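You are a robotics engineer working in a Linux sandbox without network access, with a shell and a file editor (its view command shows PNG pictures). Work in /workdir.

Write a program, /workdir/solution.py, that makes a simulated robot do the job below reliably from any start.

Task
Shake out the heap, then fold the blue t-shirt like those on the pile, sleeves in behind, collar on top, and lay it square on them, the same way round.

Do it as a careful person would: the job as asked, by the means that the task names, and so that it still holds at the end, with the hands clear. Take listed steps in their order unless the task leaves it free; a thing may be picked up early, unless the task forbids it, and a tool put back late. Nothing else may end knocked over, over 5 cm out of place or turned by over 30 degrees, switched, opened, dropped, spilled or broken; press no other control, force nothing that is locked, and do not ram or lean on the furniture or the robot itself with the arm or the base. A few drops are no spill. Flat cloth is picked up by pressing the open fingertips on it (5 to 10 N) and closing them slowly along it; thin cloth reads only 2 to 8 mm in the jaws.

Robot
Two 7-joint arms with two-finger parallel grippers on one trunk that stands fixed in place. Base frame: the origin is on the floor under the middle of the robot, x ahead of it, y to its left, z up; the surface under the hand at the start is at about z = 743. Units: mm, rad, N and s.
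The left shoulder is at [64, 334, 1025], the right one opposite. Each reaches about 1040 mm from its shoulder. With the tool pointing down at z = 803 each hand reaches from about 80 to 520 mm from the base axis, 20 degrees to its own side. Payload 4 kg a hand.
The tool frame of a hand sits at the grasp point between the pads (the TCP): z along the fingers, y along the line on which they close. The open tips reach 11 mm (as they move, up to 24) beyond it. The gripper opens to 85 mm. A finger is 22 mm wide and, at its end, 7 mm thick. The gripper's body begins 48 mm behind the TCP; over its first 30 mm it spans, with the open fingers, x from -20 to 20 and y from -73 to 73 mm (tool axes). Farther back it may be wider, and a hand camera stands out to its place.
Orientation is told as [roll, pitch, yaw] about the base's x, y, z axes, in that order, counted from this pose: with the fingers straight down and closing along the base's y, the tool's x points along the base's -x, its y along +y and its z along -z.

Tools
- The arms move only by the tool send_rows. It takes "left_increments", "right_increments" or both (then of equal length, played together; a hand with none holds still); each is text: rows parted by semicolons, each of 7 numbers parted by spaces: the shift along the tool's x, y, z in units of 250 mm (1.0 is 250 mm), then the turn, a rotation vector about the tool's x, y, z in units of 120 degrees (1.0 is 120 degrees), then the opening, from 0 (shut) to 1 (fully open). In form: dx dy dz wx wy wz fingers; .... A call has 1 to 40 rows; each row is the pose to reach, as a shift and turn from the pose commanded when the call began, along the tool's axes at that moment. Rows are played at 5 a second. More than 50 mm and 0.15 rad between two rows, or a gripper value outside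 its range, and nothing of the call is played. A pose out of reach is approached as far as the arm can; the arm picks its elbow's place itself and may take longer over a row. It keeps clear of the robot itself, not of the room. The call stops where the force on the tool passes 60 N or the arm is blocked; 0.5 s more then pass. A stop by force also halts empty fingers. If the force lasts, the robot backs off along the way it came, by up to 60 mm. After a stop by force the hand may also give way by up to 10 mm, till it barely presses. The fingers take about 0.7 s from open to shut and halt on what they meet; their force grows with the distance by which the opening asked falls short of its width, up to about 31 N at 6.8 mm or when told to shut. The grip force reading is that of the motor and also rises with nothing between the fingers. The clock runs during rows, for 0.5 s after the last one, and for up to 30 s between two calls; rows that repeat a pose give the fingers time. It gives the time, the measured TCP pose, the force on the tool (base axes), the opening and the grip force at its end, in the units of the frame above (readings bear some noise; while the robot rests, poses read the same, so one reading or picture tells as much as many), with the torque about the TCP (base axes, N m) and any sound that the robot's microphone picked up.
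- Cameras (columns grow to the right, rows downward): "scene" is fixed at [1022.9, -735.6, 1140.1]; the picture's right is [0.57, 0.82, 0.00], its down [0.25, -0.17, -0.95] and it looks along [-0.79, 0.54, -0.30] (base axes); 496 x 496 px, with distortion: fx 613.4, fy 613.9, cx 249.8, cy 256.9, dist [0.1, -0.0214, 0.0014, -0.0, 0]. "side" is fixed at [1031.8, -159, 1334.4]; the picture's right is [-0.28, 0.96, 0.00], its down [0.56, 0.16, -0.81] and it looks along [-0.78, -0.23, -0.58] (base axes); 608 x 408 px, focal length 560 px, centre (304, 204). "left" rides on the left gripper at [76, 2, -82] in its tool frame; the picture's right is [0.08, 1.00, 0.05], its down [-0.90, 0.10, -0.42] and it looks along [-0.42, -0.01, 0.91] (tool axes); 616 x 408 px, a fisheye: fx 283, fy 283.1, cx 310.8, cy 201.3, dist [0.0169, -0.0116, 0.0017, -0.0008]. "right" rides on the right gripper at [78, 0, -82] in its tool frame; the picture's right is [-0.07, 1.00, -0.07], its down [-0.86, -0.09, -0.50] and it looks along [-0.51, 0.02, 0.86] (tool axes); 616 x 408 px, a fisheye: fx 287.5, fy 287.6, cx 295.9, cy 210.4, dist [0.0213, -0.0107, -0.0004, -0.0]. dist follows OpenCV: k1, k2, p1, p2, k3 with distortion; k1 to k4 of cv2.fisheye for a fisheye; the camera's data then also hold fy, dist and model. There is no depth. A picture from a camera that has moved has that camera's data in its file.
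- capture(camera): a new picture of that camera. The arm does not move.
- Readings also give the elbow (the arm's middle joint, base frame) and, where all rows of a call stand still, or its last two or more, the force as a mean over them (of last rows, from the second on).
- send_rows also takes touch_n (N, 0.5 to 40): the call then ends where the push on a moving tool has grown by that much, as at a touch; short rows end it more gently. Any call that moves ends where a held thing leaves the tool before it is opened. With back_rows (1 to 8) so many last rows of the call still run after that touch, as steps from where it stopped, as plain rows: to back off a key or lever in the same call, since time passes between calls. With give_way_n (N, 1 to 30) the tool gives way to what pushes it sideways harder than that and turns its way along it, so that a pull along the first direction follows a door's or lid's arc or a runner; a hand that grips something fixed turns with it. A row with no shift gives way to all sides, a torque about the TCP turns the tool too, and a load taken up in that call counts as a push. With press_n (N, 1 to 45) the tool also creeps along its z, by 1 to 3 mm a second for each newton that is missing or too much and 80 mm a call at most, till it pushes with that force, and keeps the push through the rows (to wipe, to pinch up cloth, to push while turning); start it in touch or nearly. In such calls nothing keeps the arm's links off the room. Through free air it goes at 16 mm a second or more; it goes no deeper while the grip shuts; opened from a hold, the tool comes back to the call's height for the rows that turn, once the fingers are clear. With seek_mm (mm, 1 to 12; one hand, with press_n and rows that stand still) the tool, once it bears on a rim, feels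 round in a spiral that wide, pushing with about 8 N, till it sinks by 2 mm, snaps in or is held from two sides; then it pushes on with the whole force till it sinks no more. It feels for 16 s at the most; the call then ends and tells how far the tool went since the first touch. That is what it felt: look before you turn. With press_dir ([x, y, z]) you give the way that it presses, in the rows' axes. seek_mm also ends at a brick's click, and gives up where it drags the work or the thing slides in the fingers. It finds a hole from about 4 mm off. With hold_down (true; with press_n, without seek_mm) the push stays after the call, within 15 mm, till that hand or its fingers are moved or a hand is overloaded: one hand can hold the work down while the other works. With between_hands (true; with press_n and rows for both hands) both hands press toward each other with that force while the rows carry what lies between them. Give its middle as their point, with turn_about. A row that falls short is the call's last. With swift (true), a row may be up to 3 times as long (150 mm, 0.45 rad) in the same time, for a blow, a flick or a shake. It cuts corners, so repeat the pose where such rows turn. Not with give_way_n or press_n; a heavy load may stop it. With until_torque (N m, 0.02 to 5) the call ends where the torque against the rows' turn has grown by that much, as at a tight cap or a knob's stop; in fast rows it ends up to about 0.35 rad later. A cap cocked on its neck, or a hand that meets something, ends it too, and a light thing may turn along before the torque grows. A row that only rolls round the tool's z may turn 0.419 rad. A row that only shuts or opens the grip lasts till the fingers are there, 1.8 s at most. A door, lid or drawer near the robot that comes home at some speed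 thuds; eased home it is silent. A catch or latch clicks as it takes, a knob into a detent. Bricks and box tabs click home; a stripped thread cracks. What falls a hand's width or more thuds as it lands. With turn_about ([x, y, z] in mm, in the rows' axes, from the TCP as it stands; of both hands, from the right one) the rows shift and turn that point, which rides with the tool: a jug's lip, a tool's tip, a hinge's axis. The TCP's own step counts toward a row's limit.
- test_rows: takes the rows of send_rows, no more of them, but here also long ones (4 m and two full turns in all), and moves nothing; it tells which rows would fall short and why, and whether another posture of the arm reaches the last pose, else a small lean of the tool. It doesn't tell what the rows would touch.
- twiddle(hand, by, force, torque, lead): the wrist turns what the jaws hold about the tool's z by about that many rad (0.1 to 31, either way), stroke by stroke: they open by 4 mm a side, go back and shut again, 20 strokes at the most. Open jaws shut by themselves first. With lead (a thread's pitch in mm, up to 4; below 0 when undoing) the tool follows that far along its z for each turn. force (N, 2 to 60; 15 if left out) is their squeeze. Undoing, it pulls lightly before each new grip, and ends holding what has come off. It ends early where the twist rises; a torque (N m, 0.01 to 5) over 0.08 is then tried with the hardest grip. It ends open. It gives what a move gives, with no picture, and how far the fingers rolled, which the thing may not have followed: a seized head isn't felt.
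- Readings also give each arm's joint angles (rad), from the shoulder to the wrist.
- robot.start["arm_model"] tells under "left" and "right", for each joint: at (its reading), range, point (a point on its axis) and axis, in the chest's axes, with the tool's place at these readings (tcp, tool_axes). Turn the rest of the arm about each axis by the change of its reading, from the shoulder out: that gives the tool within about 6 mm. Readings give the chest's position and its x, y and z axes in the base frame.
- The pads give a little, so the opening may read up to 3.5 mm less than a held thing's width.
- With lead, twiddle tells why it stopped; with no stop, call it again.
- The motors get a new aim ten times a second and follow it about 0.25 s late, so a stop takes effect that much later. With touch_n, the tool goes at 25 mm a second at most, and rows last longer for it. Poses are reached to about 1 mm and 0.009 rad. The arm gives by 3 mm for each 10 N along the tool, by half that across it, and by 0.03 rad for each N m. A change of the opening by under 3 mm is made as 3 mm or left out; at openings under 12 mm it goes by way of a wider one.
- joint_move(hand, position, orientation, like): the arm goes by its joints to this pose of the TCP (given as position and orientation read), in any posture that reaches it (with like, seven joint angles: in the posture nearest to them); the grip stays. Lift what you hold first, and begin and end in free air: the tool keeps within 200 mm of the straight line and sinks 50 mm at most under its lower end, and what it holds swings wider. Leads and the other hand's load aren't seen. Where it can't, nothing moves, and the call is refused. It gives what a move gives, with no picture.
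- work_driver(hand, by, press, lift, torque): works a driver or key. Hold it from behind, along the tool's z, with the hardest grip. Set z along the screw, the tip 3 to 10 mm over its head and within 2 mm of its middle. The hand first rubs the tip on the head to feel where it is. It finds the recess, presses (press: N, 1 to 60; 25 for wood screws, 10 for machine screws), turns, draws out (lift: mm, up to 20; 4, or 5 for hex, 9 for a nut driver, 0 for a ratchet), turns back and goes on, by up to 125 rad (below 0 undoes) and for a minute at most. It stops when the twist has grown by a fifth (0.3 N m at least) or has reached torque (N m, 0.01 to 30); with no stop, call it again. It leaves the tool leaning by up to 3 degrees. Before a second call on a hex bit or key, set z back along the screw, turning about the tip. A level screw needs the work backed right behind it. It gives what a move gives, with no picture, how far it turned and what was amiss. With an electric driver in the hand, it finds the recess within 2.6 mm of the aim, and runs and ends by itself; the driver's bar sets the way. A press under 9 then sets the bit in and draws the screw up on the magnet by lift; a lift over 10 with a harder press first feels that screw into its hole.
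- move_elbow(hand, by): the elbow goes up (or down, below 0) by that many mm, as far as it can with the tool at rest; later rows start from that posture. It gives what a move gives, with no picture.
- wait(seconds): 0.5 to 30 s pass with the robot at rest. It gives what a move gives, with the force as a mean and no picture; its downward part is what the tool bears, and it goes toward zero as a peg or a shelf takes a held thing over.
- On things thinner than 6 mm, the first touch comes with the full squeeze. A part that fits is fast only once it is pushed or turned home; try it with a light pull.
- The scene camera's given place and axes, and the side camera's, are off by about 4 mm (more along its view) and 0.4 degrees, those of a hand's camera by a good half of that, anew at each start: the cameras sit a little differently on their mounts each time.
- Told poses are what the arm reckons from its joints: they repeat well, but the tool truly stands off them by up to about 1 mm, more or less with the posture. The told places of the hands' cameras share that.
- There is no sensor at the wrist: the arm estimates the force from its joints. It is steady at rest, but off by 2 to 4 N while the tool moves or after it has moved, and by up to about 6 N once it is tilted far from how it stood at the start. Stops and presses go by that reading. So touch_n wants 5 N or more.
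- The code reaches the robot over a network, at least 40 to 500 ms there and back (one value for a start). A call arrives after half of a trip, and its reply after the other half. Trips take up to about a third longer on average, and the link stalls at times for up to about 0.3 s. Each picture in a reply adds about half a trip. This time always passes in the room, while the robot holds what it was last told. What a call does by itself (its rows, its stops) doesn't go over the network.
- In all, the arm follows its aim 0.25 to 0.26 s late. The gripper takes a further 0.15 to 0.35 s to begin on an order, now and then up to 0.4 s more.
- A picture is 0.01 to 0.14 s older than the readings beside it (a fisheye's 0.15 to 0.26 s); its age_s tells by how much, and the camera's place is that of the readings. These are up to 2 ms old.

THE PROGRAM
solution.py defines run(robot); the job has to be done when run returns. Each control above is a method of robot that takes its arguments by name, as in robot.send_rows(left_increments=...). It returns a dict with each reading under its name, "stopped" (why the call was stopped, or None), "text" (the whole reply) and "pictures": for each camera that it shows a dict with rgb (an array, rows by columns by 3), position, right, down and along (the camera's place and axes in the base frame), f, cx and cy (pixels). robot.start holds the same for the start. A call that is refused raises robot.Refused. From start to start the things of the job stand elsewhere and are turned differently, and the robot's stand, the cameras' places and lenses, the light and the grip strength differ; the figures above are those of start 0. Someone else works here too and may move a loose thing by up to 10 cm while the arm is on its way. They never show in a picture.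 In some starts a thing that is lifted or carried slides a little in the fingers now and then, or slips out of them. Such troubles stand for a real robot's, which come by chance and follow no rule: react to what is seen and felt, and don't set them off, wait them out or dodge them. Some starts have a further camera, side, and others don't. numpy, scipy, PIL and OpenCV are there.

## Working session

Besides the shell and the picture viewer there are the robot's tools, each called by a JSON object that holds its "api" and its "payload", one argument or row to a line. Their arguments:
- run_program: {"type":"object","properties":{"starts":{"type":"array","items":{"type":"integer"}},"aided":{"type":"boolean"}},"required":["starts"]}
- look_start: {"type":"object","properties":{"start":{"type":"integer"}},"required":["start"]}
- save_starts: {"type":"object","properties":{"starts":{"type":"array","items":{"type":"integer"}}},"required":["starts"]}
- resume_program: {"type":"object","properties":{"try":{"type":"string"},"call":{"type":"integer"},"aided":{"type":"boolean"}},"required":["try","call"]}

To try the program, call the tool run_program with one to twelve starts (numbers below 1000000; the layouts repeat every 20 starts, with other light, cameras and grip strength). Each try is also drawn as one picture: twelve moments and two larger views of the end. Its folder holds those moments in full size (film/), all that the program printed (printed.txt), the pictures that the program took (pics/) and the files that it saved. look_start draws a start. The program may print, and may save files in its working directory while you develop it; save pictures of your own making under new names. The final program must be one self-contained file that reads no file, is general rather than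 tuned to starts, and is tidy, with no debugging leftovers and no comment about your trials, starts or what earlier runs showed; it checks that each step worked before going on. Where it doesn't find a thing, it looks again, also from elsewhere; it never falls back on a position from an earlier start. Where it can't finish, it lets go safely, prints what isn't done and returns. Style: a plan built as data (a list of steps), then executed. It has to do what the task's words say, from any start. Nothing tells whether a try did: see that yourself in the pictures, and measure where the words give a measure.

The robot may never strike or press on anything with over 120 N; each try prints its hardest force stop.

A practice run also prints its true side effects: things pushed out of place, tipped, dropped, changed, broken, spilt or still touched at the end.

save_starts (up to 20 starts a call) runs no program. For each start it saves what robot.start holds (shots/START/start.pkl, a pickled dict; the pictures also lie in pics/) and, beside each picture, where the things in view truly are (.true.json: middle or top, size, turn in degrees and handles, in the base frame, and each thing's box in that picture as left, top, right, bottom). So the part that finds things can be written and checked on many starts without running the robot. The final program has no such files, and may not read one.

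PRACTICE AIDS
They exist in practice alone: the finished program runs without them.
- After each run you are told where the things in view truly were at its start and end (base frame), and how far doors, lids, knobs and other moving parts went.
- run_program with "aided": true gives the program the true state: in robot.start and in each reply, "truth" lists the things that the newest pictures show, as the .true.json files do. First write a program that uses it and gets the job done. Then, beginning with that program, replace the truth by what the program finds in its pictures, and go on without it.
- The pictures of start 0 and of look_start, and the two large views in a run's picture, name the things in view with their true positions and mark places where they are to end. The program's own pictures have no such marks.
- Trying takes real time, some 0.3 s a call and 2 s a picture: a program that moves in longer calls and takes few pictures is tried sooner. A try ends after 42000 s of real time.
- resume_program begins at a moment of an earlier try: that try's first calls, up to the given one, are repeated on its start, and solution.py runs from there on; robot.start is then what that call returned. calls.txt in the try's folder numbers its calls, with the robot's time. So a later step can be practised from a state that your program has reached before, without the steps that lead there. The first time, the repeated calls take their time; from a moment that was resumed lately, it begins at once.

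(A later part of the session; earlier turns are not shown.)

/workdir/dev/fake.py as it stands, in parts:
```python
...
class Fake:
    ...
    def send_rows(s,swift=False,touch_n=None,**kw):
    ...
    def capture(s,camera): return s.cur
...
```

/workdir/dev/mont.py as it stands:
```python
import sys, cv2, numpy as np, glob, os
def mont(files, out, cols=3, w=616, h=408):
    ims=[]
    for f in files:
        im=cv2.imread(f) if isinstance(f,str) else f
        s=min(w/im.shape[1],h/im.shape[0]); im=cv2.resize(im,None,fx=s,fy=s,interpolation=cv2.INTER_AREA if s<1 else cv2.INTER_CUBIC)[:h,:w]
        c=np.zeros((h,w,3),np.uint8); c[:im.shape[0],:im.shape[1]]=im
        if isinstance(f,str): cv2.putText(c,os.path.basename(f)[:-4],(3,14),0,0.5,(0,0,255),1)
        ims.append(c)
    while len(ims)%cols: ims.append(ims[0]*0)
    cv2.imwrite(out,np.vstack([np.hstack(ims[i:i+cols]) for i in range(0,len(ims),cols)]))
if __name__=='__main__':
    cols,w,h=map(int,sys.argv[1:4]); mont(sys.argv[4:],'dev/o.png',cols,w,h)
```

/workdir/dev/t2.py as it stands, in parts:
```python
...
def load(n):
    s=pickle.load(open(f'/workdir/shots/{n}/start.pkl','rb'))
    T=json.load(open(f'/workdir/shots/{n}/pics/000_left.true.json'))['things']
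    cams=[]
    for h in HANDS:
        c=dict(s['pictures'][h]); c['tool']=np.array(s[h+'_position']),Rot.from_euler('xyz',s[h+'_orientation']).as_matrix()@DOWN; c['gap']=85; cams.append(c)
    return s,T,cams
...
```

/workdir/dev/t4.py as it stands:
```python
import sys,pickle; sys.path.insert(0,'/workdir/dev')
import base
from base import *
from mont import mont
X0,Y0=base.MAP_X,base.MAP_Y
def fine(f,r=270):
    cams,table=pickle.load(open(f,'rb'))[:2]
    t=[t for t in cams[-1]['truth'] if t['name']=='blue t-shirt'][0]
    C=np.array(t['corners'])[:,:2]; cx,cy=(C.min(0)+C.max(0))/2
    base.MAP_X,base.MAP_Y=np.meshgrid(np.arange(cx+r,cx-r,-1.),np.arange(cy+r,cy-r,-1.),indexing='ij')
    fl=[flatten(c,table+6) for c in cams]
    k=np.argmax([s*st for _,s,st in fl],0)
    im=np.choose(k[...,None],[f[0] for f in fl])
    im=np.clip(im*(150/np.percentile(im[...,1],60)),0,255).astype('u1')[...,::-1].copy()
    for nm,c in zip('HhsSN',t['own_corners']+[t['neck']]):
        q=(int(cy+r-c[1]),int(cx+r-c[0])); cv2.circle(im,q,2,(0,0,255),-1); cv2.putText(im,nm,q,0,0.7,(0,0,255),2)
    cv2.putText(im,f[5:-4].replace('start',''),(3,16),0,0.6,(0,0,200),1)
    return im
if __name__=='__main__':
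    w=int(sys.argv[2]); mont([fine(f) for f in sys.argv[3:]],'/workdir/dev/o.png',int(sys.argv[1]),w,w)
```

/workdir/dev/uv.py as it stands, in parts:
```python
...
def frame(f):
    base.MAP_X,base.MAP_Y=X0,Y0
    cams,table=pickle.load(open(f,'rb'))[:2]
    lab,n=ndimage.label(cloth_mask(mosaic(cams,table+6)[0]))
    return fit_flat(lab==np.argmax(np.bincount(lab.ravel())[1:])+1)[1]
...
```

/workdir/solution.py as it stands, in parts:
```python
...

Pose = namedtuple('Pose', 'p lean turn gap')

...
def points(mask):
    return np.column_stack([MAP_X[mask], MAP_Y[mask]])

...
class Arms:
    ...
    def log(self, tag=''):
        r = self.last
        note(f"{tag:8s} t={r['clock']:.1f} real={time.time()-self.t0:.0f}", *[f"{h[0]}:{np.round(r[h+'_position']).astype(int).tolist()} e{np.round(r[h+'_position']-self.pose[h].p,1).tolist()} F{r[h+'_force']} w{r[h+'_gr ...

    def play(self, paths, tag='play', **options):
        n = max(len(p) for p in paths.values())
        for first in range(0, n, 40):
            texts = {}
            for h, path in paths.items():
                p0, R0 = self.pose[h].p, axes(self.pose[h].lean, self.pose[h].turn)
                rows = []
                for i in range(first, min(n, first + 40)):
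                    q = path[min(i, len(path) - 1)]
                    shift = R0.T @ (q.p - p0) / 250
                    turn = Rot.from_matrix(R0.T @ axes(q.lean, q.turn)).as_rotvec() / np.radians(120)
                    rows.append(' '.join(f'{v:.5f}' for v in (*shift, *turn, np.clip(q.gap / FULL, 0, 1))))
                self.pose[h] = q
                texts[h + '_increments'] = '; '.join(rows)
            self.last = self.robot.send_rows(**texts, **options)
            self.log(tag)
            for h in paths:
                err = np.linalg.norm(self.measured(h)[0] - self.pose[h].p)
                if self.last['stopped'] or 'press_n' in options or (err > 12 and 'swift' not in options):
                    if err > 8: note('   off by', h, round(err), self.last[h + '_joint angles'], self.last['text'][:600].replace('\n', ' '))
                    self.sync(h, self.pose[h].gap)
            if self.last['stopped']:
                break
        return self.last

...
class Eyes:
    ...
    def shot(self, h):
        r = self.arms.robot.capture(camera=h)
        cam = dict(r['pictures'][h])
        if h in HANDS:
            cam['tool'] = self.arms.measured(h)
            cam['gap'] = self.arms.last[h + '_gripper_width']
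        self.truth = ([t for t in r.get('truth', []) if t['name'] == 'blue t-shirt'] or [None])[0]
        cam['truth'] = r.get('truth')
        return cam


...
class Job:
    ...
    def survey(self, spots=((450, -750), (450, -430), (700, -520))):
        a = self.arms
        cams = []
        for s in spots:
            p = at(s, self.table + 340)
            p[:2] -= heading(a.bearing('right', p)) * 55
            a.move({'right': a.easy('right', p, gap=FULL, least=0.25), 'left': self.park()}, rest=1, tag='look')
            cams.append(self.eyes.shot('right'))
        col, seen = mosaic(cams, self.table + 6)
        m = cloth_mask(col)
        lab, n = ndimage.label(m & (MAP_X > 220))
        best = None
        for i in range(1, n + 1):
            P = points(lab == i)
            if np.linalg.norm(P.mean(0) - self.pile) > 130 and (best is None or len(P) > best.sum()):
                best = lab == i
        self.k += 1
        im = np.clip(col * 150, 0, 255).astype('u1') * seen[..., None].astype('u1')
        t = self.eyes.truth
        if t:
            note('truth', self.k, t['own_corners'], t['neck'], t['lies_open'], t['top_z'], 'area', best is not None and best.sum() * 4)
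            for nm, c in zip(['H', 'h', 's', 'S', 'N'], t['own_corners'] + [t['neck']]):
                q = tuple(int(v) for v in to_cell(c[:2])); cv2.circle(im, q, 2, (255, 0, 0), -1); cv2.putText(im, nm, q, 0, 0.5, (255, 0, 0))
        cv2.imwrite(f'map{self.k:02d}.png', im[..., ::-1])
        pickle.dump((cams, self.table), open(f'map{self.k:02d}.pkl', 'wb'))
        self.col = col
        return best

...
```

View /workdir/dev/o.png

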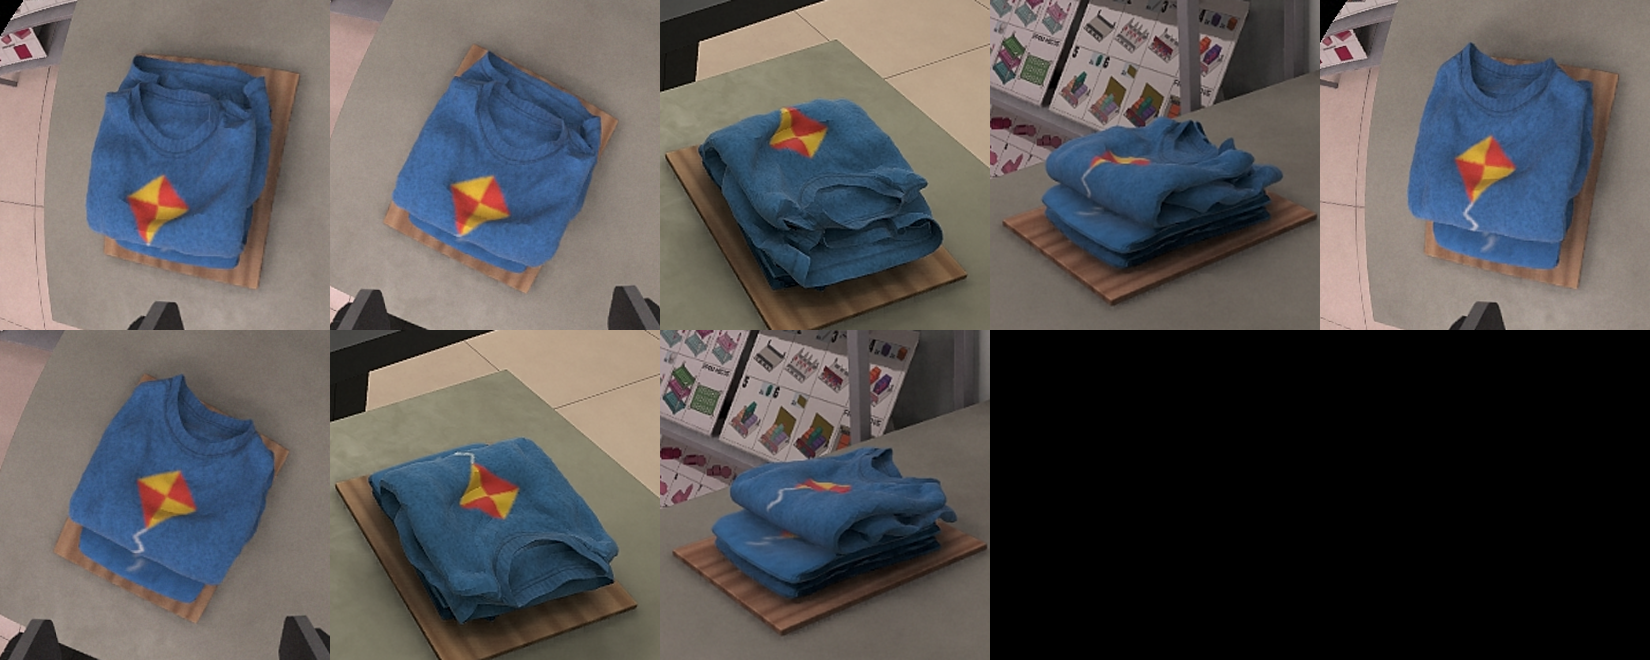

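```bash
cd /workdir; for s in 0 1 2 3 4 5 6 7 8 11 13 19; do echo "== $s"; f=runs/006_start$s/printed.txt; grep -hE '^(pair|width|pinch)' $f runs/006_start$s/log.txt 2>/dev/null | sed -E 's/t=[^ ]* real=[^ ]* //; s/ e\[[^]]*\]//g; s/[lr]:\[[^]]*\] //g; s/F\[[^,]*, [^,]*, /F/g; s/\] w/ w/g; s/\.[0-9]{3,}//g; s/ +/ /g; s/\[True, True\]//' | tr '\n' ';' | sed 's/pair/\n  pair/g' | cut -c1-150; echo; done
```

```text
== 0
pinch F-0.7 w85.2 F7.1 w6.0 ;
  pair far [ 490. -514.] [ 536. -880.] ;pinch F7.2 w4.4 F6.8 w7.2 ;width 413.3;
  pair (0, 1) [ 362. -284.] [ 642. -416.] ;pinch F7.2 w4.4 F7.1 w3.2 ;width 304;
  pair (2, 3) [ 632. -202.] [ 698. -650.] ;pinch F6.0 w4.0 F7.3 w3.6 ;width 493;

== 1
pinch F0.8 w85.3 F6.4 w4.3 ;
  pair far [ 472. -400.] [ 498. -840.] ;pinch F8.0 w5.2 F7.2 w5.2 ;width 464;
  pair (0, 1) [ 430. -242.] [ 600. -374.] ;pinch F7.3 w4.3 F7.0 w3.2 ;width 278;
  pair (0, 1) [ 308. -306.] [ 382. -562.] ;pinch F7.3 w4.9 F7.2 w4.1 ;width 278;

== 2
pinch F-1.2 w85.2 F6.6 w4.8 ;
  pair far [ 432. -344.] [ 518. -742.] ;pinch F8.4 w4.0 F6.8 w3.6 ;width 435;
  pair (3, 0) [ 458. -214.] [ 584. -488.] ;pinch F6.7 w4.0 F6.4 w4.0 ;width 326.3;
  pair (1, 2) [ 592. -138.] [ 752. -408.] ;pinch F7.8 w4.0 F7.5 w6.4 ;width 345;

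== 3
pinch F-0.5 w85.1 F6.8 w4.8 ;
  pair far [ 552. -490.] [ 504. -860.] ;pinch F7.0 w11.1 F8.0 w12.9 ;width 388.9;
  pair (0, 1) [ 392. -292.] [ 622. -408.] ;pinch F7.0 w4.4 F6.8 w3.7 ;width 271.1;
  pair (2, 3) [ 562. -226.] [ 716. -594.] ;pinch F6.9 w6.3 F7.6 w4.1 ;width 416.4;

== 4
pinch F-0.2 w85.3 F7.4 w4.7 ;
  pair far [ 548. -460.] [ 488. -842.] ;pinch F7.1 w4.7 F7.3 w6.0 ;width 425;
  pair (0, 1) [ 388. -268.] [ 618. -382.] ;pinch F7.3 w4.7 F6.5 w5.2 ;width 262;
  pair (0, 1) [ 352. -250.] [ 346. -516.] ;pinch F7.1 w3.6 F7.8 w5.2 ;width 251;

== 5
pinch F-0.2 w85.2 F8.2 w6.4 ;
  pair far [ 620. -478.] [ 498. -848.] [False, True];pinch F0.7 w85.2 F7.2 w4.4 ;
  pair far [ 524. -460.] [ 544. -878.] ;pinch F7.0 w5.2 F6.9 w4.0 ;width 437;
  pair (3, 0) [ 410. -276.] [ 564. -524.] ;pinch F6.9 w4.4 F6.4 w4.0 ;width 331;

== 6
pinch F0.6 w85.2 F6.4 w4.8 ;
  pair far [ 506. -478.] [ 528. -856.] ;pinch F8.0 w4.0 F7.2 w8.0 ;width 420.6;
  pair (0, 1) [ 368. -256.] [ 626. -402.] ;pinch F7.0 w4.4 F6.9 w3.6 ;width 292;
  pair (2, 3) [ 634. -212.] [ 676. -662.] ;pinch F8.1 w4.0 F7.0 w4.4 ;width 482.6;

== 7
pinch F0.5 w85.2 F5.9 w6.0 ;
  pair far [ 542. -288.] [ 498. -654.] ;pinch F6.0 w4.4 F7.3 w7.7 ;width 443;
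  pair (0, 1) [ 402. -108.] [ 630. -248.] ;pinch F6.2 w4.4 F6.3 w4.1 ;width 282;
  pair (1, 2) [ 384. -390.] [ 676. -404.] ;pinch F7.1 w4.1 F6.3 w4.1 ;width 337;

== 8
pinch F0.0 w85.2 F6.8 w6.0 ;
  pair far [ 478. -434.] [ 510. -846.] ;pinch F5.8 w6.5 F6.7 w5.2 ;width 443.0;
  pair (1, 2) [ 542. -352.] [ 546. -672.] ;pinch F6.7 w4.8 F6.5 w4.8 ;width 352;
  pair far [ 478. -292.] [ 392. -684.] ;pinch F6.8 w6.0 F7.0 w7.2 ;width 420.4;

== 11
pinch F0.5 w85.0 F7.0 w5.2 ;
  pair far [ 470. -434.] [ 496. -882.] ;pinch F7.8 w4.9 F6.5 w5.2 ;width 475;
  pair (0, 1) [ 414. -338.] [ 586. -452.] ;pinch F7.0 w4.5 F8.4 w2.4 ;width 258;
  pair (0, 1) [ 298. -380.] [ 394. -596.] ;pinch F7.2 w3.8 F7.3 w3.5 ;width 265;

== 13
pinch F3.2 w85.3 F6.8 w6.7 ;
  pair far [ 556. -522.] [ 506. -922.] [False, True];pinch F0.6 w85.3 F7.0 w6.7 ;
  pair far [ 474. -440.] [ 490. -870.] ;pinch F6.6 w4.4 F6.4 w6.3 ;width 438;
  pair (3, 0) [ 432. -312.] [ 580. -596.] ;pinch F6.4 w4.0 F6.6 w4.8 ;width 343;

== 19
pinch F1.7 w85.2 F6.5 w5.2 ;
  pair far [ 588. -378.] [ 504. -758.] ;pinch F8.0 w6.4 F7.2 w6.4 ;width 416;
  pair (3, 0) [ 444. -178.] [ 550. -464.] ;pinch F7.5 w6.8 F6.6 w4.4 ;width 320;
  pair (1, 2) [ 386. -138.] [ 666. -288.] ;pinch F6.5 w4.8 F7.0 w4.0 ;width 325;
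```

```bash
cd /workdir; ls runs/014_start11/*.pkl; python3 dev/t4.py 5 330 runs/010_start11/map02.pkl runs/011_start11/map02.pkl runs/012_start11/map02.pkl $(ls runs/014_start11/map0[2-7].pkl) runs/015_start11/map02.pkl
```

```text
runs/014_start11/map01.pkl
runs/014_start11/map02.pkl
runs/014_start11/map03.pkl
runs/014_start11/map04.pkl
runs/014_start11/map05.pkl
runs/014_start11/map06.pkl
```

View /workdir/dev/o.png

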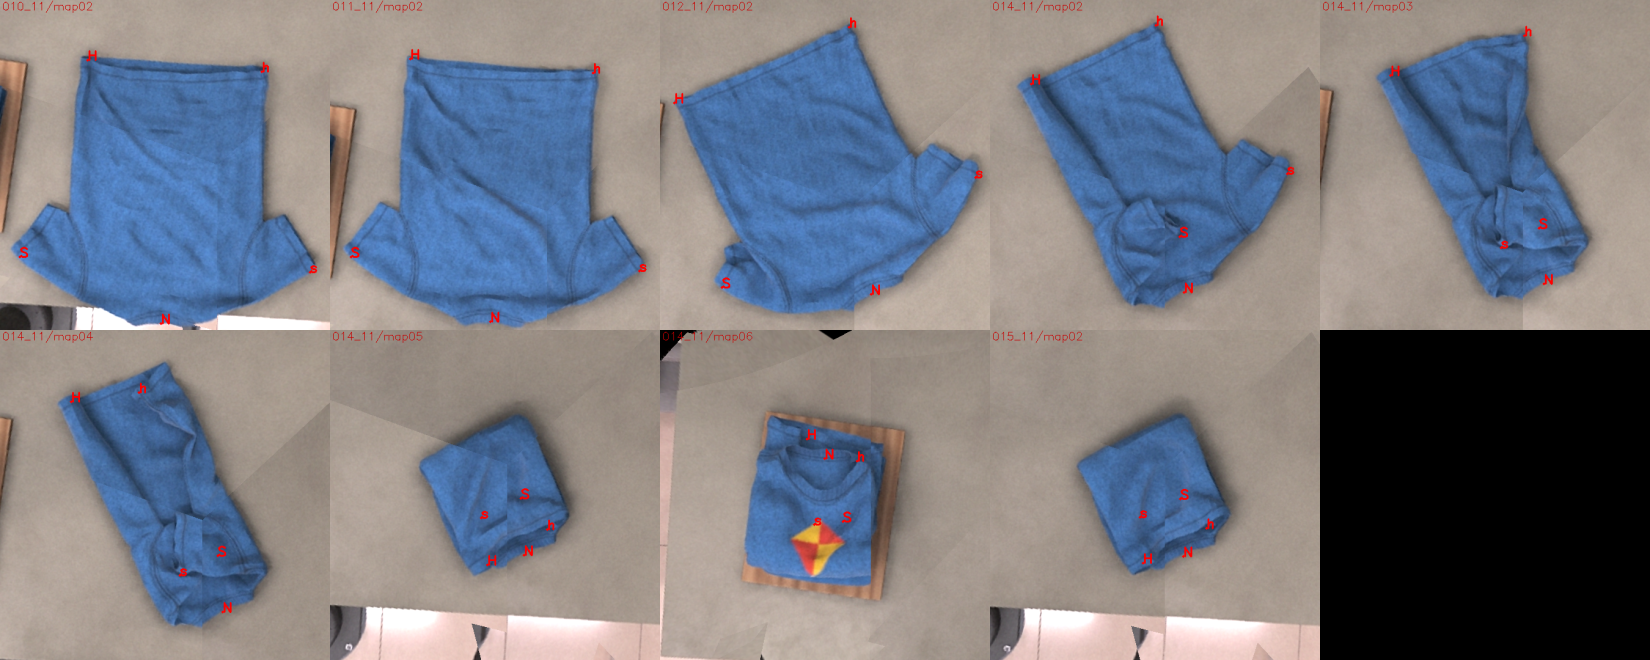

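```bash
cd /workdir; python3 - <<'E'
import pickle
s=pickle.load(open('shots/0/start.pkl','rb'))
print([k for k in s]); m=s['arm_model']; print(type(m['left']), str(m['left'])[:700]); print(s['pictures']['right'].keys())
E
grep -h '^test' runs/014_start11/log.txt | cut -c1-420 | sed -n '1p;4p'; grep -h '^stretch' runs/006_start0/printed.txt runs/006_start0/log.txt 2>/dev/null | head -1 | cut -c1-500
```

```text
['stopped', 'text', 'clock', 'left_position', 'left_orientation', 'left_force', 'left_torque', 'left_gripper_width', 'left_grasp_force', 'left_joint angles', 'left_elbow', 'right_position', 'right_orientation', 'right_force', 'right_torque', 'right_gripper_width', 'right_grasp_force', 'right_joint angles', 'right_elbow', 'chest position', 'chest axes', 'pictures', 'arm_model']
<class 'dict'> {'at': [0.78453, 0.89431, 0.17226, 0.58154, -0.13491, 1.67185, 2.45201], 'range': [[-3.05433, 3.05433], [-2.19911, 2.19911], [-3.05433, 3.05433], [0.03491, 2.53073], [-3.05433, 3.05433], [-2.04204, 2.04204], [-3.05433, 3.05433]], 'point': [[60.0, 330.0, -128.4], [63.8, 333.8, 0.0], [184.4, 222.4, 131.7], [296.6, 101.6, 262.6], [452.6, -35.3, 282.8], [533.8, -102.5, 293.5], [533.7, -102.6, 126.0]], 'axis': [[0.0, 0.0, -1.0], [0.7064, 0.7078, 0.0], [0.5519, -0.5509, 0.6261], [0.62, 0.7731, 0.1337], [0.7675, -0.633, 0.1011], [0.6363, 0.7714, -0.0001], [0.0002, -0.0003, -1.0]], 'slides': [False, False, False, False, False, False, False], 'tcp': [533.7, -102.7, -16.0], 'tool_axes': [[-1.0, 0.0001
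dict_keys(['position', 'right', 'down', 'along', 'f', 'cx', 'cy', 'fy', 'dist', 'model', 'age_s', 'rgb'])
test (345, -510) 124 0 every row is in reach
test (345, -510) 124 0.6 left hand would fall short: row 1 (row 1: the arm would meet the other arm; short by 61.0 mm and 0.14 rad; no clear posture reaches the last pose from here; it does with the tool turned by [-0.297, 0.035, -0.436] rad about the base axes)
stretch  t=70.1 real=809 l:[561, -270, 1215] F[1.5, -4.6, -0.7] w4.4 r:[560, -690, 1222] F[0.2, 4.0, -0.6] w6.8 stopped in row 17 (right hand): the force on the tool changed by as much as was asked; the commanded pose now lies on the row's li
```

```bash
cd /workdir; grep -h '^stretch' runs/006_start0/printed.txt | head -1 | cut -c200-700
cat > dev/main.py <<'E'
"""Shakes out a t-shirt, folds it like those on the pile and lays it square on them.

The heap is shaken and spread until its outline is that of a shirt lying on its front.
The sleeves and the hem are folded onto its back, and the packet is turned over onto the pile.
Lengths are in mm and angles in rad, in the base frame.
"""
from collections import namedtuple
from itertools import combinations
import pickle, time  # DEV

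import cv2
import numpy as np
from scipy import ndimage
from scipy.spatial import cKDTree
from scipy.spatial.transform import Rotation as Rot
np.set_printoptions(precision=1, suppress=True, linewidth=200)  # DEV
T0 = time.time()  # DEV
def note(*a):  # DEV
    with open('log.txt', 'a') as f: print(*[f'{v:.2f}' if isinstance(v, float) else v for v in a], file=f)  # DEV

# The robot.
HANDS = ('left', 'right')
UP = np.array([0.0, 0.0, 1.0])
DOWN = np.diag([-1.0, 1.0, -1.0])
UPPER_ARM, FOREARM, WRIST = 420.8, 314.4, 309.5
OPEN = 85.0
THINNEST = 0.8          # shut jaws read more than this when they hold cloth
NEAREST_X = 355.0       # the left hand stays this far ahead, clear of the right arm's base
# Sections of a hand: distance behind the TCP, half depth, half width when shut, share of the opening.
HAND_SECTIONS = ((-15, 12, 10, 0.5), (20, 14, 22, 0.5), (50, 22, 35, 0.5), (85, 40, 66, 0),
                 (120, 46, 48, 0), (160, 48, 48, 0), (200, 48, 48, 0))

# The table, and the grid onto which pictures are mapped.
NOMINAL_TABLE = 743.0
BOARD_RIM = 26.0
CELL = 2.0
MAP_X, MAP_Y = np.meshgrid(np.arange(1150, 150, -CELL), np.arange(350, -1250, -CELL), indexing='ij')
MAP = np.stack([MAP_X, MAP_Y], -1)
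WORK_AREA = (MAP_X > 380) & (MAP_X < 1000) & (MAP_Y < 100) & (MAP_Y > -1100)
SEARCH_SPOTS = ((450, -750), (450, -430), (550, -150), (550, 50), (750, -350), (750, -700))

# The shirt: u runs to the right of its middle as seen from the front, v up from the hem.
HEM, CUFF, SEAM, SHOULDER, MOTIF = (150, 0), (247, 325), (138, 393), (122, 399), (0, 310)
HALF = np.array([HEM, (154, 255), (198, 240), CUFF, SEAM, (66, 420), (55, 435), (25, 424)], float)
PATTERN = np.vstack([HALF, HALF[::-1] * (-1, 1)])
FACING = 0.5            # cloth is laid out along this heading, so the left hand reaches both its ends


def mirror(point):
    return -point[0], point[1]


# Where the left and the right hand may take a flat shirt. The first hold lays it on its front
# with the collar near; each of the others lays it so that an earlier one comes into reach.
HOLDS = ((mirror(SHOULDER), SHOULDER), (mirror(HEM), HEM), (CUFF, HEM), (HEM, CUFF), (HEM, mirror(HEM)),
         (mirror(CUFF), mirror(HEM)), (mirror(HEM), mirror(CUFF)), (SHOULDER, mirror(SHOULDER)))


class Setback(Exception):
    """A step did not come out as meant."""


# ---------------------------------------------------------------- geometry

def unit(v):
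    return np.asarray(v, float) / (np.linalg.norm(v) + 1e-12)


def heading(a):
    return np.array([np.cos(a), np.sin(a)])


def angle(v):
    return float(np.arctan2(v[1], v[0]))


def wrap(a, period=2 * np.pi):
    return (a + period / 2) % period - period / 2


def across(v):
    return np.array([-v[1], v[0]])


def at(xy, z):
    return np.array([xy[0], xy[1], z], float)


def distance(a, b):
    return np.linalg.norm(np.subtract(a, b), axis=-1)


def resample(polygon, step):
    ring = np.vstack([polygon, polygon[:1]])
    s = np.r_[0, np.cumsum(distance(ring[1:], ring[:-1]))]
    return np.column_stack([np.interp(np.arange(0, s[-1], step), s, c) for c in ring.T])


class Frame:
    """Axes on the table: v along the direction, u to the left of it."""

    def __init__(self, origin, direction):
        self.origin, self.direction = np.asarray(origin, float), direction
        self.ahead = heading(direction)
        self.left = across(self.ahead)

    def place(self, u, v):
        return self.origin + self.left * u + self.ahead * v

    def local(self, xy):
        return (xy - self.origin) @ self.left, (xy - self.origin) @ self.ahead


class Box(Frame):
    """The smallest rectangle round some points, with its v axis nearest to a given direction."""

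    def __init__(self, points, direction):
        centre, _, degrees = cv2.minAreaRect(points.astype('f4'))
        super().__init__(centre, wrap(direction + wrap(np.radians(degrees) - direction, np.pi / 2)))
        self.width, self.length = (np.ptp(c) for c in self.local(points))

    def beyond(self, xy):
        u, v = self.local(xy)
        return np.maximum(abs(u) - self.width / 2, abs(v) - self.length / 2)


# ---------------------------------------------------------------- arms

class Pose(namedtuple('Pose', 'p lean turn gap')):
    """The TCP, the way the fingers lean from straight down, the heading of the tool's x, the opening."""

    @property
    def axes(self):
        swing = Rot.from_rotvec([self.lean[1], -self.lean[0], 0])
        return (swing * Rot.from_euler('z', self.turn + np.pi)).as_matrix() @ DOWN

    @property
    def tips(self):
        """The middle between the fingertips, at the height of their lowest corner."""
        axes = self.axes
        out = 24 - 57 * (1 - np.sqrt(1 - ((self.gap / 2 - 6) / 57) ** 2))
        return self.p + axes[:, 2] * out - UP * (11 * abs(axes[2, 0]) + (self.gap / 2 + 7) * abs(axes[2, 1]))

    def shifted(self, by):
        return self._replace(p=self.p + by)

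    def opened(self, gap):
        """Another opening, with the fingertips staying where they are."""
        other = self._replace(gap=gap)
        return other.shifted(self.tips - other.tips)


class Arms:
    """Moves both hands through absolute poses."""

    def __init__(self, robot):
        self.robot = robot
        self.reading = start = robot.start
        self.shoulder, self.pose = {}, {}
        self.gripping = ()
        for hand in HANDS:
            self.shoulder[hand] = np.add(start['chest position'], start['arm_model'][hand]['point'][1])
            self.pose[hand] = Pose(None, None, 0.0, min(start[hand + '_gripper_width'], OPEN))
            self.sync(hand)

    def sync(self, hand):
        axes = Rot.from_euler('xyz', self.reading[hand + '_orientation']).as_matrix() @ DOWN
        lean = unit(axes[:2, 2]) * np.arccos(np.clip(-axes[2, 2], -1, 1))
        turn = angle(Rot.from_rotvec([-lean[1], lean[0], 0]).apply(axes[:, 0]))
        old = self.pose[hand]
        self.pose[hand] = Pose(np.array(self.reading[hand + '_position']), lean, old.turn + wrap(turn - old.turn), old.gap)

    def holds(self, hand):
        return self.pose[hand].gap == 0 and self.reading[hand + '_gripper_width'] > THINNEST

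    def bearing(self, hand, point):
        return angle(point[:2] - self.shoulder[hand][:2])

    def reaches(self, hand, pose):
        """Whether the wrist is in range and, with the elbow up, not bent too far."""
        fingers = pose.axes[:, 2]
        wrist = pose.p - WRIST * fingers - self.shoulder[hand]
        far = np.linalg.norm(wrist)
        if not 270 < far < 718:
            return False
        slant = np.arccos((FOREARM ** 2 + far ** 2 - UPPER_ARM ** 2) / (2 * FOREARM * far))
        out = wrist / far
        return np.arccos((out * np.cos(slant) - unit(UP - out * out[2]) * np.sin(slant)) @ fingers) < 1.9

    def reach(self, hand, tips, turn=None, lean=(0.0, 0.0), gap=0.0):
        """The pose with the fingertips there, leaning outward as little as the arm allows."""
        bearing = self.bearing(hand, tips)
        turn = bearing if turn is None else np.clip(turn, bearing - 2.3, bearing + 2.3)
        for more in np.arange(0, 1.9, 0.02):
            pose = Pose(np.zeros(3), lean + heading(bearing) * more, turn, gap)
            pose = pose.shifted(tips - pose.tips)
            if self.reaches(hand, pose):
                return pose
        note('unreachable', hand, tips)  # DEV
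        raise Setback('a place is out of reach')

    def rows(self, paths):
        texts = {}
        for hand, path in paths.items():
            back = self.pose[hand].axes.T
            rows = [(*(back @ (q.p - self.pose[hand].p) / 250),
                     *(Rot.from_matrix(back @ q.axes).as_rotvec() / np.radians(120)), q.gap / OPEN) for q in path]
            texts[hand + '_increments'] = '; '.join(' '.join(f'{v:.5f}' for v in row) for row in rows)
        return texts

    def route(self, way, step):
        """Rows through a list of stations, each of which gives a pose for the same hands."""
        paths = {hand: [self.pose[hand]] for hand in way[0]}
        for station in way:
            legs = [(path, path[-1], station[hand]) for hand, path in paths.items()]
            count = int(np.ceil(max(max(distance(a.p, b.p) / step, 1,
                                        np.hypot(distance(a.lean, b.lean) * 1.2, b.turn - a.turn) / 0.12)
                                    for _, a, b in legs)))
            for path, a, b in legs:
                path += [Pose(*(x + (y - x) * (i + 1) / count for x, y in zip(a, b))) for i in range(count)]
        return {hand: path[1:] for hand, path in paths.items()}

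    def play(self, paths, **options):
        for first in range(0, max(map(len, paths.values())), 40):
            part = {hand: path[first:first + 40] for hand, path in paths.items()}
            self.reading = self.robot.send_rows(**self.rows(part), **options)
            self.pose.update({hand: path[-1] for hand, path in part.items()})
            stopped = self.reading['stopped']
            short = max(distance(self.reading[hand + '_position'], self.pose[hand].p) for hand in part) > 15
            r = self.reading  # DEV
            note(f"  {r['clock']:.0f} R{time.time()-T0:.0f}", *[f"{h[0]}{np.round(self.pose[h].tips).astype(int).tolist()} e{distance(r[h+'_position'], self.pose[h].p):.0f} F{r[h+'_force'][2]} w{r[h+'_gripper_width']} J{r[h+'_joint angles'][6]:.1f}" for h in part], r['text'][:300].replace('\n', ' ') if short and 'touch_n' not in options else (stopped or '')[:90])  # DEV
            if stopped or short:
                for hand in part:
                    self.sync(hand)
            if not all(self.holds(hand) for hand in self.gripping):
                raise Setback('the shirt is not in the fingers')
            if stopped and 'touch_n' in options:
                return True
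            if stopped or short:
                raise Setback('a move was cut short')
        return False

    def move(self, *way, step=44.0, rest=0, **options):
        """Goes through the stations and tells whether a touch ended the move."""
        return self.play(self.route(way + way[-1:] * rest, step), **options)

    def can_move(self, *way):
        paths = {hand: [station[hand] for station in way] for hand in way[0]}
        try:
            text = self.robot.test_rows(**self.rows(paths))['text']
        except self.robot.Refused as refusal:
            text = str(refusal)
        if 'every row is in reach' not in text: note('cannot', text[:300])  # DEV
        return 'every row is in reach' in text

    def pinch(self, poses, toward=(0, 0)):
        """Sets the open fingertips on the cloth and shuts them along it, toward one finger if asked."""
        self.move(raised(poses, 70), raised(poses, 35), rest=2)
        paths = {}
        for hand, pose in poses.items():
            self.sync(hand)
            paths[hand] = [pose.shifted(UP * height) for height in (14, 4, 0)]
            for i, gap in enumerate([*np.linspace(pose.gap, 0, 7)[1:], 0]):
                # The slight twist keeps a row from waiting for the fingers.
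                twisted = pose.opened(gap)._replace(turn=pose.turn + 0.008 * (1 - i % 2))
                paths[hand].append(twisted.shifted(at(toward, 0) * (pose.gap - gap) / 2))
        self.gripping = tuple(poses)
        self.play(paths)

    def release(self, *way, **options):
        self.gripping = ()
        self.move(*way, **options)

    def let_go(self, *hands):
        opened = {hand: self.pose[hand].opened(45) for hand in hands}
        self.release(opened, {hand: self.reach(hand, q.tips + UP * 100, q.turn, q.lean, q.gap) for hand, q in opened.items()})


def raised(poses, height):
    return {hand: pose.shifted(UP * height) for hand, pose in poses.items()}


class Pair:
    """Both hands as one bar, which faces at right angles to the line between them."""

    def __init__(self, arms):
        self.arms = arms
        left, right = (arms.pose[hand].tips[:2] for hand in HANDS)
        self.centre, self.width, self.facing = (left + right) / 2, distance(left, right), facing_of(left, right)
        self.turn = {hand: arms.pose[hand].turn - self.facing for hand in HANDS}
        self.splay = {hand: max(0, arms.pose[hand].lean @ unit(right - left) * side) for hand, side in zip(HANDS, (1, -1))}

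    def at(self, centre, z, facing, pitch=0.0, gap=0.0):
        bar = Frame(centre, facing)
        return {hand: self.arms.reach(hand, at(bar.place(side * self.width / 2, 0), z), facing + self.turn[hand],
                                      bar.ahead * pitch - bar.left * side * self.splay[hand], gap)
                for hand, side in zip(HANDS, (1, -1))}


def facing_of(left, right):
    return wrap(angle(left - right) - np.pi / 2)


# ---------------------------------------------------------------- pictures

def to_cell(xy):
    return tuple(np.clip(np.round((MAP[0, 0, i] - xy[..., i]) / CELL).astype(int), 0, MAP.shape[i] - 1) for i in (0, 1))


def contour(mask):
    ring = max(cv2.findContours(mask.astype('u1'), cv2.RETR_EXTERNAL, cv2.CHAIN_APPROX_NONE)[0], key=len)[:, 0]
    return ndimage.gaussian_filter1d(MAP[ring[:, 1], ring[:, 0]], 1.0, axis=0, mode='wrap')


def area(mask):
    return mask.sum() * CELL ** 2


def patches(mask, least):
    """The connected parts of a mask with at least that area, the largest first."""
    labels, _ = ndimage.label(mask)
    sizes = np.bincount(labels.ravel())[1:] * CELL ** 2
    return [labels == i + 1 for i in np.argsort(-sizes) if sizes[i] >= least]


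def is_blue(colour):
    return ndimage.binary_opening(colour[..., 2] > 1.73 * colour[..., 0])


def is_motif(colour):
    return ndimage.binary_opening(colour[..., 0] > 1.6 * colour[..., 2])


class Picture:
    """A picture of the right hand's camera."""

    def __init__(self, arms):
        reply = arms.robot.capture(camera='right')
        self.camera, self.tool = reply['pictures']['right'], arms.pose['right']
        self.eye = np.array(self.camera['position'])
        self.truth = reply.get('truth')  # DEV

    def flatten(self, z, pile=None):
        """Its colours on the grid at that height, as shares of the table's, and how steeply each cell is seen."""
        camera = self.camera
        rays = np.dstack([MAP, np.full(MAP_X.shape, z)]) - self.eye
        x, y, depth = (rays @ camera[name] for name in ('right', 'down', 'along'))
        off = np.hypot(x, y) + 1e-9
        theta = np.arctan2(off, depth)
        scale = theta * np.polyval([*camera['dist'][::-1], 1], theta ** 2) / off
        column, row = camera['f'] * x * scale + camera['cx'], camera['fy'] * y * scale + camera['cy']
        rows, columns = camera['rgb'].shape[:2]
        seen = (theta < 1.0) & (column > 2) & (column < columns - 3) & (row > 2) & (row < rows - 3)
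        seen &= ~self.behind_fingers(rays)
        if pile:
            for height in (z, pile.top):
                seen &= pile.box.beyond(self.eye[:2] + rays[..., :2] * (self.eye[2] - height) / (self.eye[2] - z)) > 12
        colour = cv2.remap(camera['rgb'], column.astype('f4'), row.astype('f4'), cv2.INTER_LINEAR) + 6.0
        return colour / np.median(colour[seen & WORK_AREA], axis=0), seen * -rays[..., 2] / np.linalg.norm(rays, axis=-1)

    def behind_fingers(self, rays):
        axes, half = self.tool.axes, self.tool.gap / 2
        eye, rays = (self.eye - self.tool.p) @ axes, rays @ axes
        hidden = np.zeros(MAP_X.shape, bool)
        for face in (14, -14):
            share = (face - eye[0]) / np.minimum(rays[..., 0], -1e-6)
            y, z = abs(eye[1] + share * rays[..., 1]), eye[2] + share * rays[..., 2]
            hidden |= (share < 1) & (z < 15) & (y < half + 16 + np.clip(-5 - z, 0, 45)) & ((y > half - 5) | (z < -22))
        return hidden


def mosaic(views):
    """Flattened pictures as one, each cell taken from where it is seen most steeply."""
    weights = [steep[..., None] ** 24 for _, steep in views]
    colour = (sum(view[0] * weight for view, weight in zip(views, weights)) + 1e-30) / (sum(weights) + 1e-30)
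    return colour, np.max([steep for _, steep in views], axis=0)


def find_table_edge(colour, steep):
    """The near edge of the table, as a frame whose v runs onto the table."""
    shade = np.log(colour)
    change = np.linalg.norm(np.roll(shade, 2, 0) - np.roll(shade, -2, 0), axis=-1)
    seen = ndimage.binary_erosion(steep > 0, iterations=2)
    y = np.arange(-900, -100, 8.0)
    lines = []
    for x in np.arange(226, 450, 2.0):
        for slope in np.arange(-0.2, 0.2, 0.005):
            cells = to_cell(np.column_stack([x + slope * (y + 500), y]))
            sample = np.sort(change[cells][seen[cells]])
            if len(sample) > 30 and sample[len(sample) * 3 // 10] > 0.06:
                lines.append((sample[len(sample) * 3 // 10], x, slope))
    if not lines:
        return None
    outermost = max(x for _, x, _ in lines)
    _, x, slope = max(line for line in lines if line[1] > outermost - 16)
    return Frame((x, -500), -np.arctan(slope))


Pile = namedtuple('Pile', 'box top motif')


def find_folded(picture, z):
    """The rectangle and the middle of the motif of a folded shirt whose top is near that height."""
    colour, _ = picture.flatten(z)
    found = []
    for patch in patches(ndimage.binary_opening(ndimage.binary_fill_holes(is_blue(colour)), iterations=2), 20000):
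        motif = patches(patch & is_motif(colour), 800)
        box = Box(contour(patch), 0.0)
        if motif and area(patch) > 0.82 * box.width * box.length:
            found.append((area(patch) / (box.width * box.length), patch, box, MAP[motif[0]].mean(0)))
    if not found:
        return None
    _, patch, box, motif = max(found, key=lambda entry: entry[0])
    inside = ndimage.binary_erosion(patch, iterations=3)

    def pale_tail(direction):
        """The motif has a pale string, which hangs away from the collar."""
        u, v = Frame(motif, direction).local(MAP)
        red = colour[..., 0][inside & (abs(u) < 18) & (v < -54) & (v > -95)]
        return np.percentile(red, 95) if len(red) else 0

    return Box(contour(patch), max(box.direction + np.arange(4) * np.pi / 2, key=pale_tail)), motif


Fit = namedtuple('Fit', 'misfit matrix')


class Shirt:
    """The shirt as it is seen lying on the table."""

    def __init__(self, mask, colour):
        self.mask = mask
        self.points, self.outline = MAP[mask], contour(mask)
        self.centre = self.points.mean(0)
        self.openness = area(mask) / cv2.contourArea(PATTERN.astype('f4'))
        motif = mask & is_motif(colour)
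        self.face_up = area(motif) > 400
        self.motif = MAP[motif].mean(0) if self.face_up else None

    def corners(self):
        disc = cv2.getStructuringElement(cv2.MORPH_ELLIPSE, (35, 35)).astype('f4')
        filled = cv2.filter2D(self.mask.astype('f4'), -1, disc / disc.sum())[to_cell(self.outline)]
        filled = ndimage.gaussian_filter1d(filled, 2.0, mode='wrap')
        sharpest = filled == ndimage.minimum_filter1d(filled, 41, mode='wrap')
        return list(self.outline[sharpest & (filled < max(0.39, filled.min() + 0.04))])

    def edge_point(self, near, outward):
        """Where the cloth ends on a line through a point."""
        u, v = Frame(near, angle(outward)).local(self.points)
        along = np.sort(v[(abs(u) < 8) & (abs(v) < 70)])
        if len(along) < 4:
            raise Setback('an edge of the shirt is not where it should be')
        return near + outward * (along[-4:].mean() + 1)

    def corner_grip(self, corner):
        """The place, the closing direction and the opening for pinching up a corner."""
        inward = unit(self.points[distance(self.points, corner) < 45].mean(0) - corner)
        return corner + inward * 17, across(inward), 46.0

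    def pattern_grip(self, fit, point):
        """The same for a point of the pattern."""
        place = np.array([*point, 1]) @ fit.matrix
        if point[1] == SHOULDER[1]:
            up = unit(fit.matrix[1])
            return self.edge_point(place, up) - up * 7, up, 36.0
        outward = unit(np.array([np.sign(point[0]), -1 if point[1] == HEM[1] else 0]) @ fit.matrix[:2])
        away = distance(self.outline, place)
        near = self.outline[away < away.min() + 50]
        return self.corner_grip(near[np.argmax(near @ outward)])

    def half_widths(self, frame, side, stations):
        u, v = frame.local(self.points)
        return np.array([np.max(side * u[abs(v - station) < 12], initial=0) for station in stations])

    def fit(self):
        """The affine map from the pattern to the table that suits the outline best."""
        tree = cKDTree(self.outline)
        model = resample(PATTERN, 10)
        lifted = np.column_stack([model, np.ones(len(model))])
        trust = np.where(abs(model[:, 0]) > 156, 0.2, 1.0)
        fits = []
        for direction in np.arange(0, 2 * np.pi, 0.4):
            up = heading(direction)
            matrix = np.vstack([-across(up), up, self.centre - 225 * up])
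            for i in range(40):
                miss, nearest = tree.query(lifted @ matrix)
                target, weight = self.outline[nearest], trust / (1 + (miss / max(8, 40 - 2 * i)) ** 2)
                if i < 20:
                    middle, aim = (np.average(p, axis=0, weights=weight) for p in (model, target))
                    m = (model - middle).T @ ((target - aim) * weight[:, None])
                    right = unit([m[0, 0] + m[1, 1], m[0, 1] - m[1, 0]])
                    matrix = np.vstack([right, across(right), aim - middle @ np.vstack([right, across(right)])])
                else:
                    root = np.sqrt(weight)[:, None]
                    matrix = np.linalg.lstsq(lifted * root, target * root, rcond=None)[0]
            misfit = np.average(np.minimum(miss, 30), weights=trust) + 20 * abs(np.linalg.svd(matrix[:2])[1] - 1).sum()
            if self.face_up:
                misfit += distance(self.motif, np.array([*MOTIF, 1]) @ matrix) / 15
            else:
                matrix[0] *= -1
            fits.append(Fit(misfit, matrix))
        return min(fits, key=lambda fit: fit.misfit)


# ---------------------------------------------------------------- the job

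class Job:
    def __init__(self, robot):
        self.arms = Arms(robot)
        self.table = NOMINAL_TABLE
        self.table_edge = self.pile = self.shirt = self.body = self.collar = None
        self.spreads = 0
        self.count = 0  # DEV

    def snap(self, *cameras):  # DEV
        for c in cameras:  # DEV
            if c in self.arms.robot.start['pictures']: self.arms.robot.capture(camera=c)  # DEV
    def keep(self, name, pictures):  # DEV
        self.count += 1  # DEV
        cams = [dict(p.camera, tool=(p.tool.p, p.tool.axes), gap=p.tool.gap, truth=p.truth) for p in pictures]  # DEV
        pickle.dump((cams, self.table), open(f'{name}{self.count:02d}.pkl', 'wb'))  # DEV
        for t in pictures[-1].truth or []:  # DEV
            if t['name'] == 'blue t-shirt': note(' truth', name, self.count, [[int(v) for v in c] for c in t['own_corners'] + [t['neck']]], t['lies_open'], t['top_z'])  # DEV

    # Looking.

    def look(self, spot):
        """Takes a picture from above a spot, with the left hand out of the way."""
        arms = self.arms
        home = arms.shoulder['right'][:2]
        bearing = arms.bearing('right', np.array(spot))
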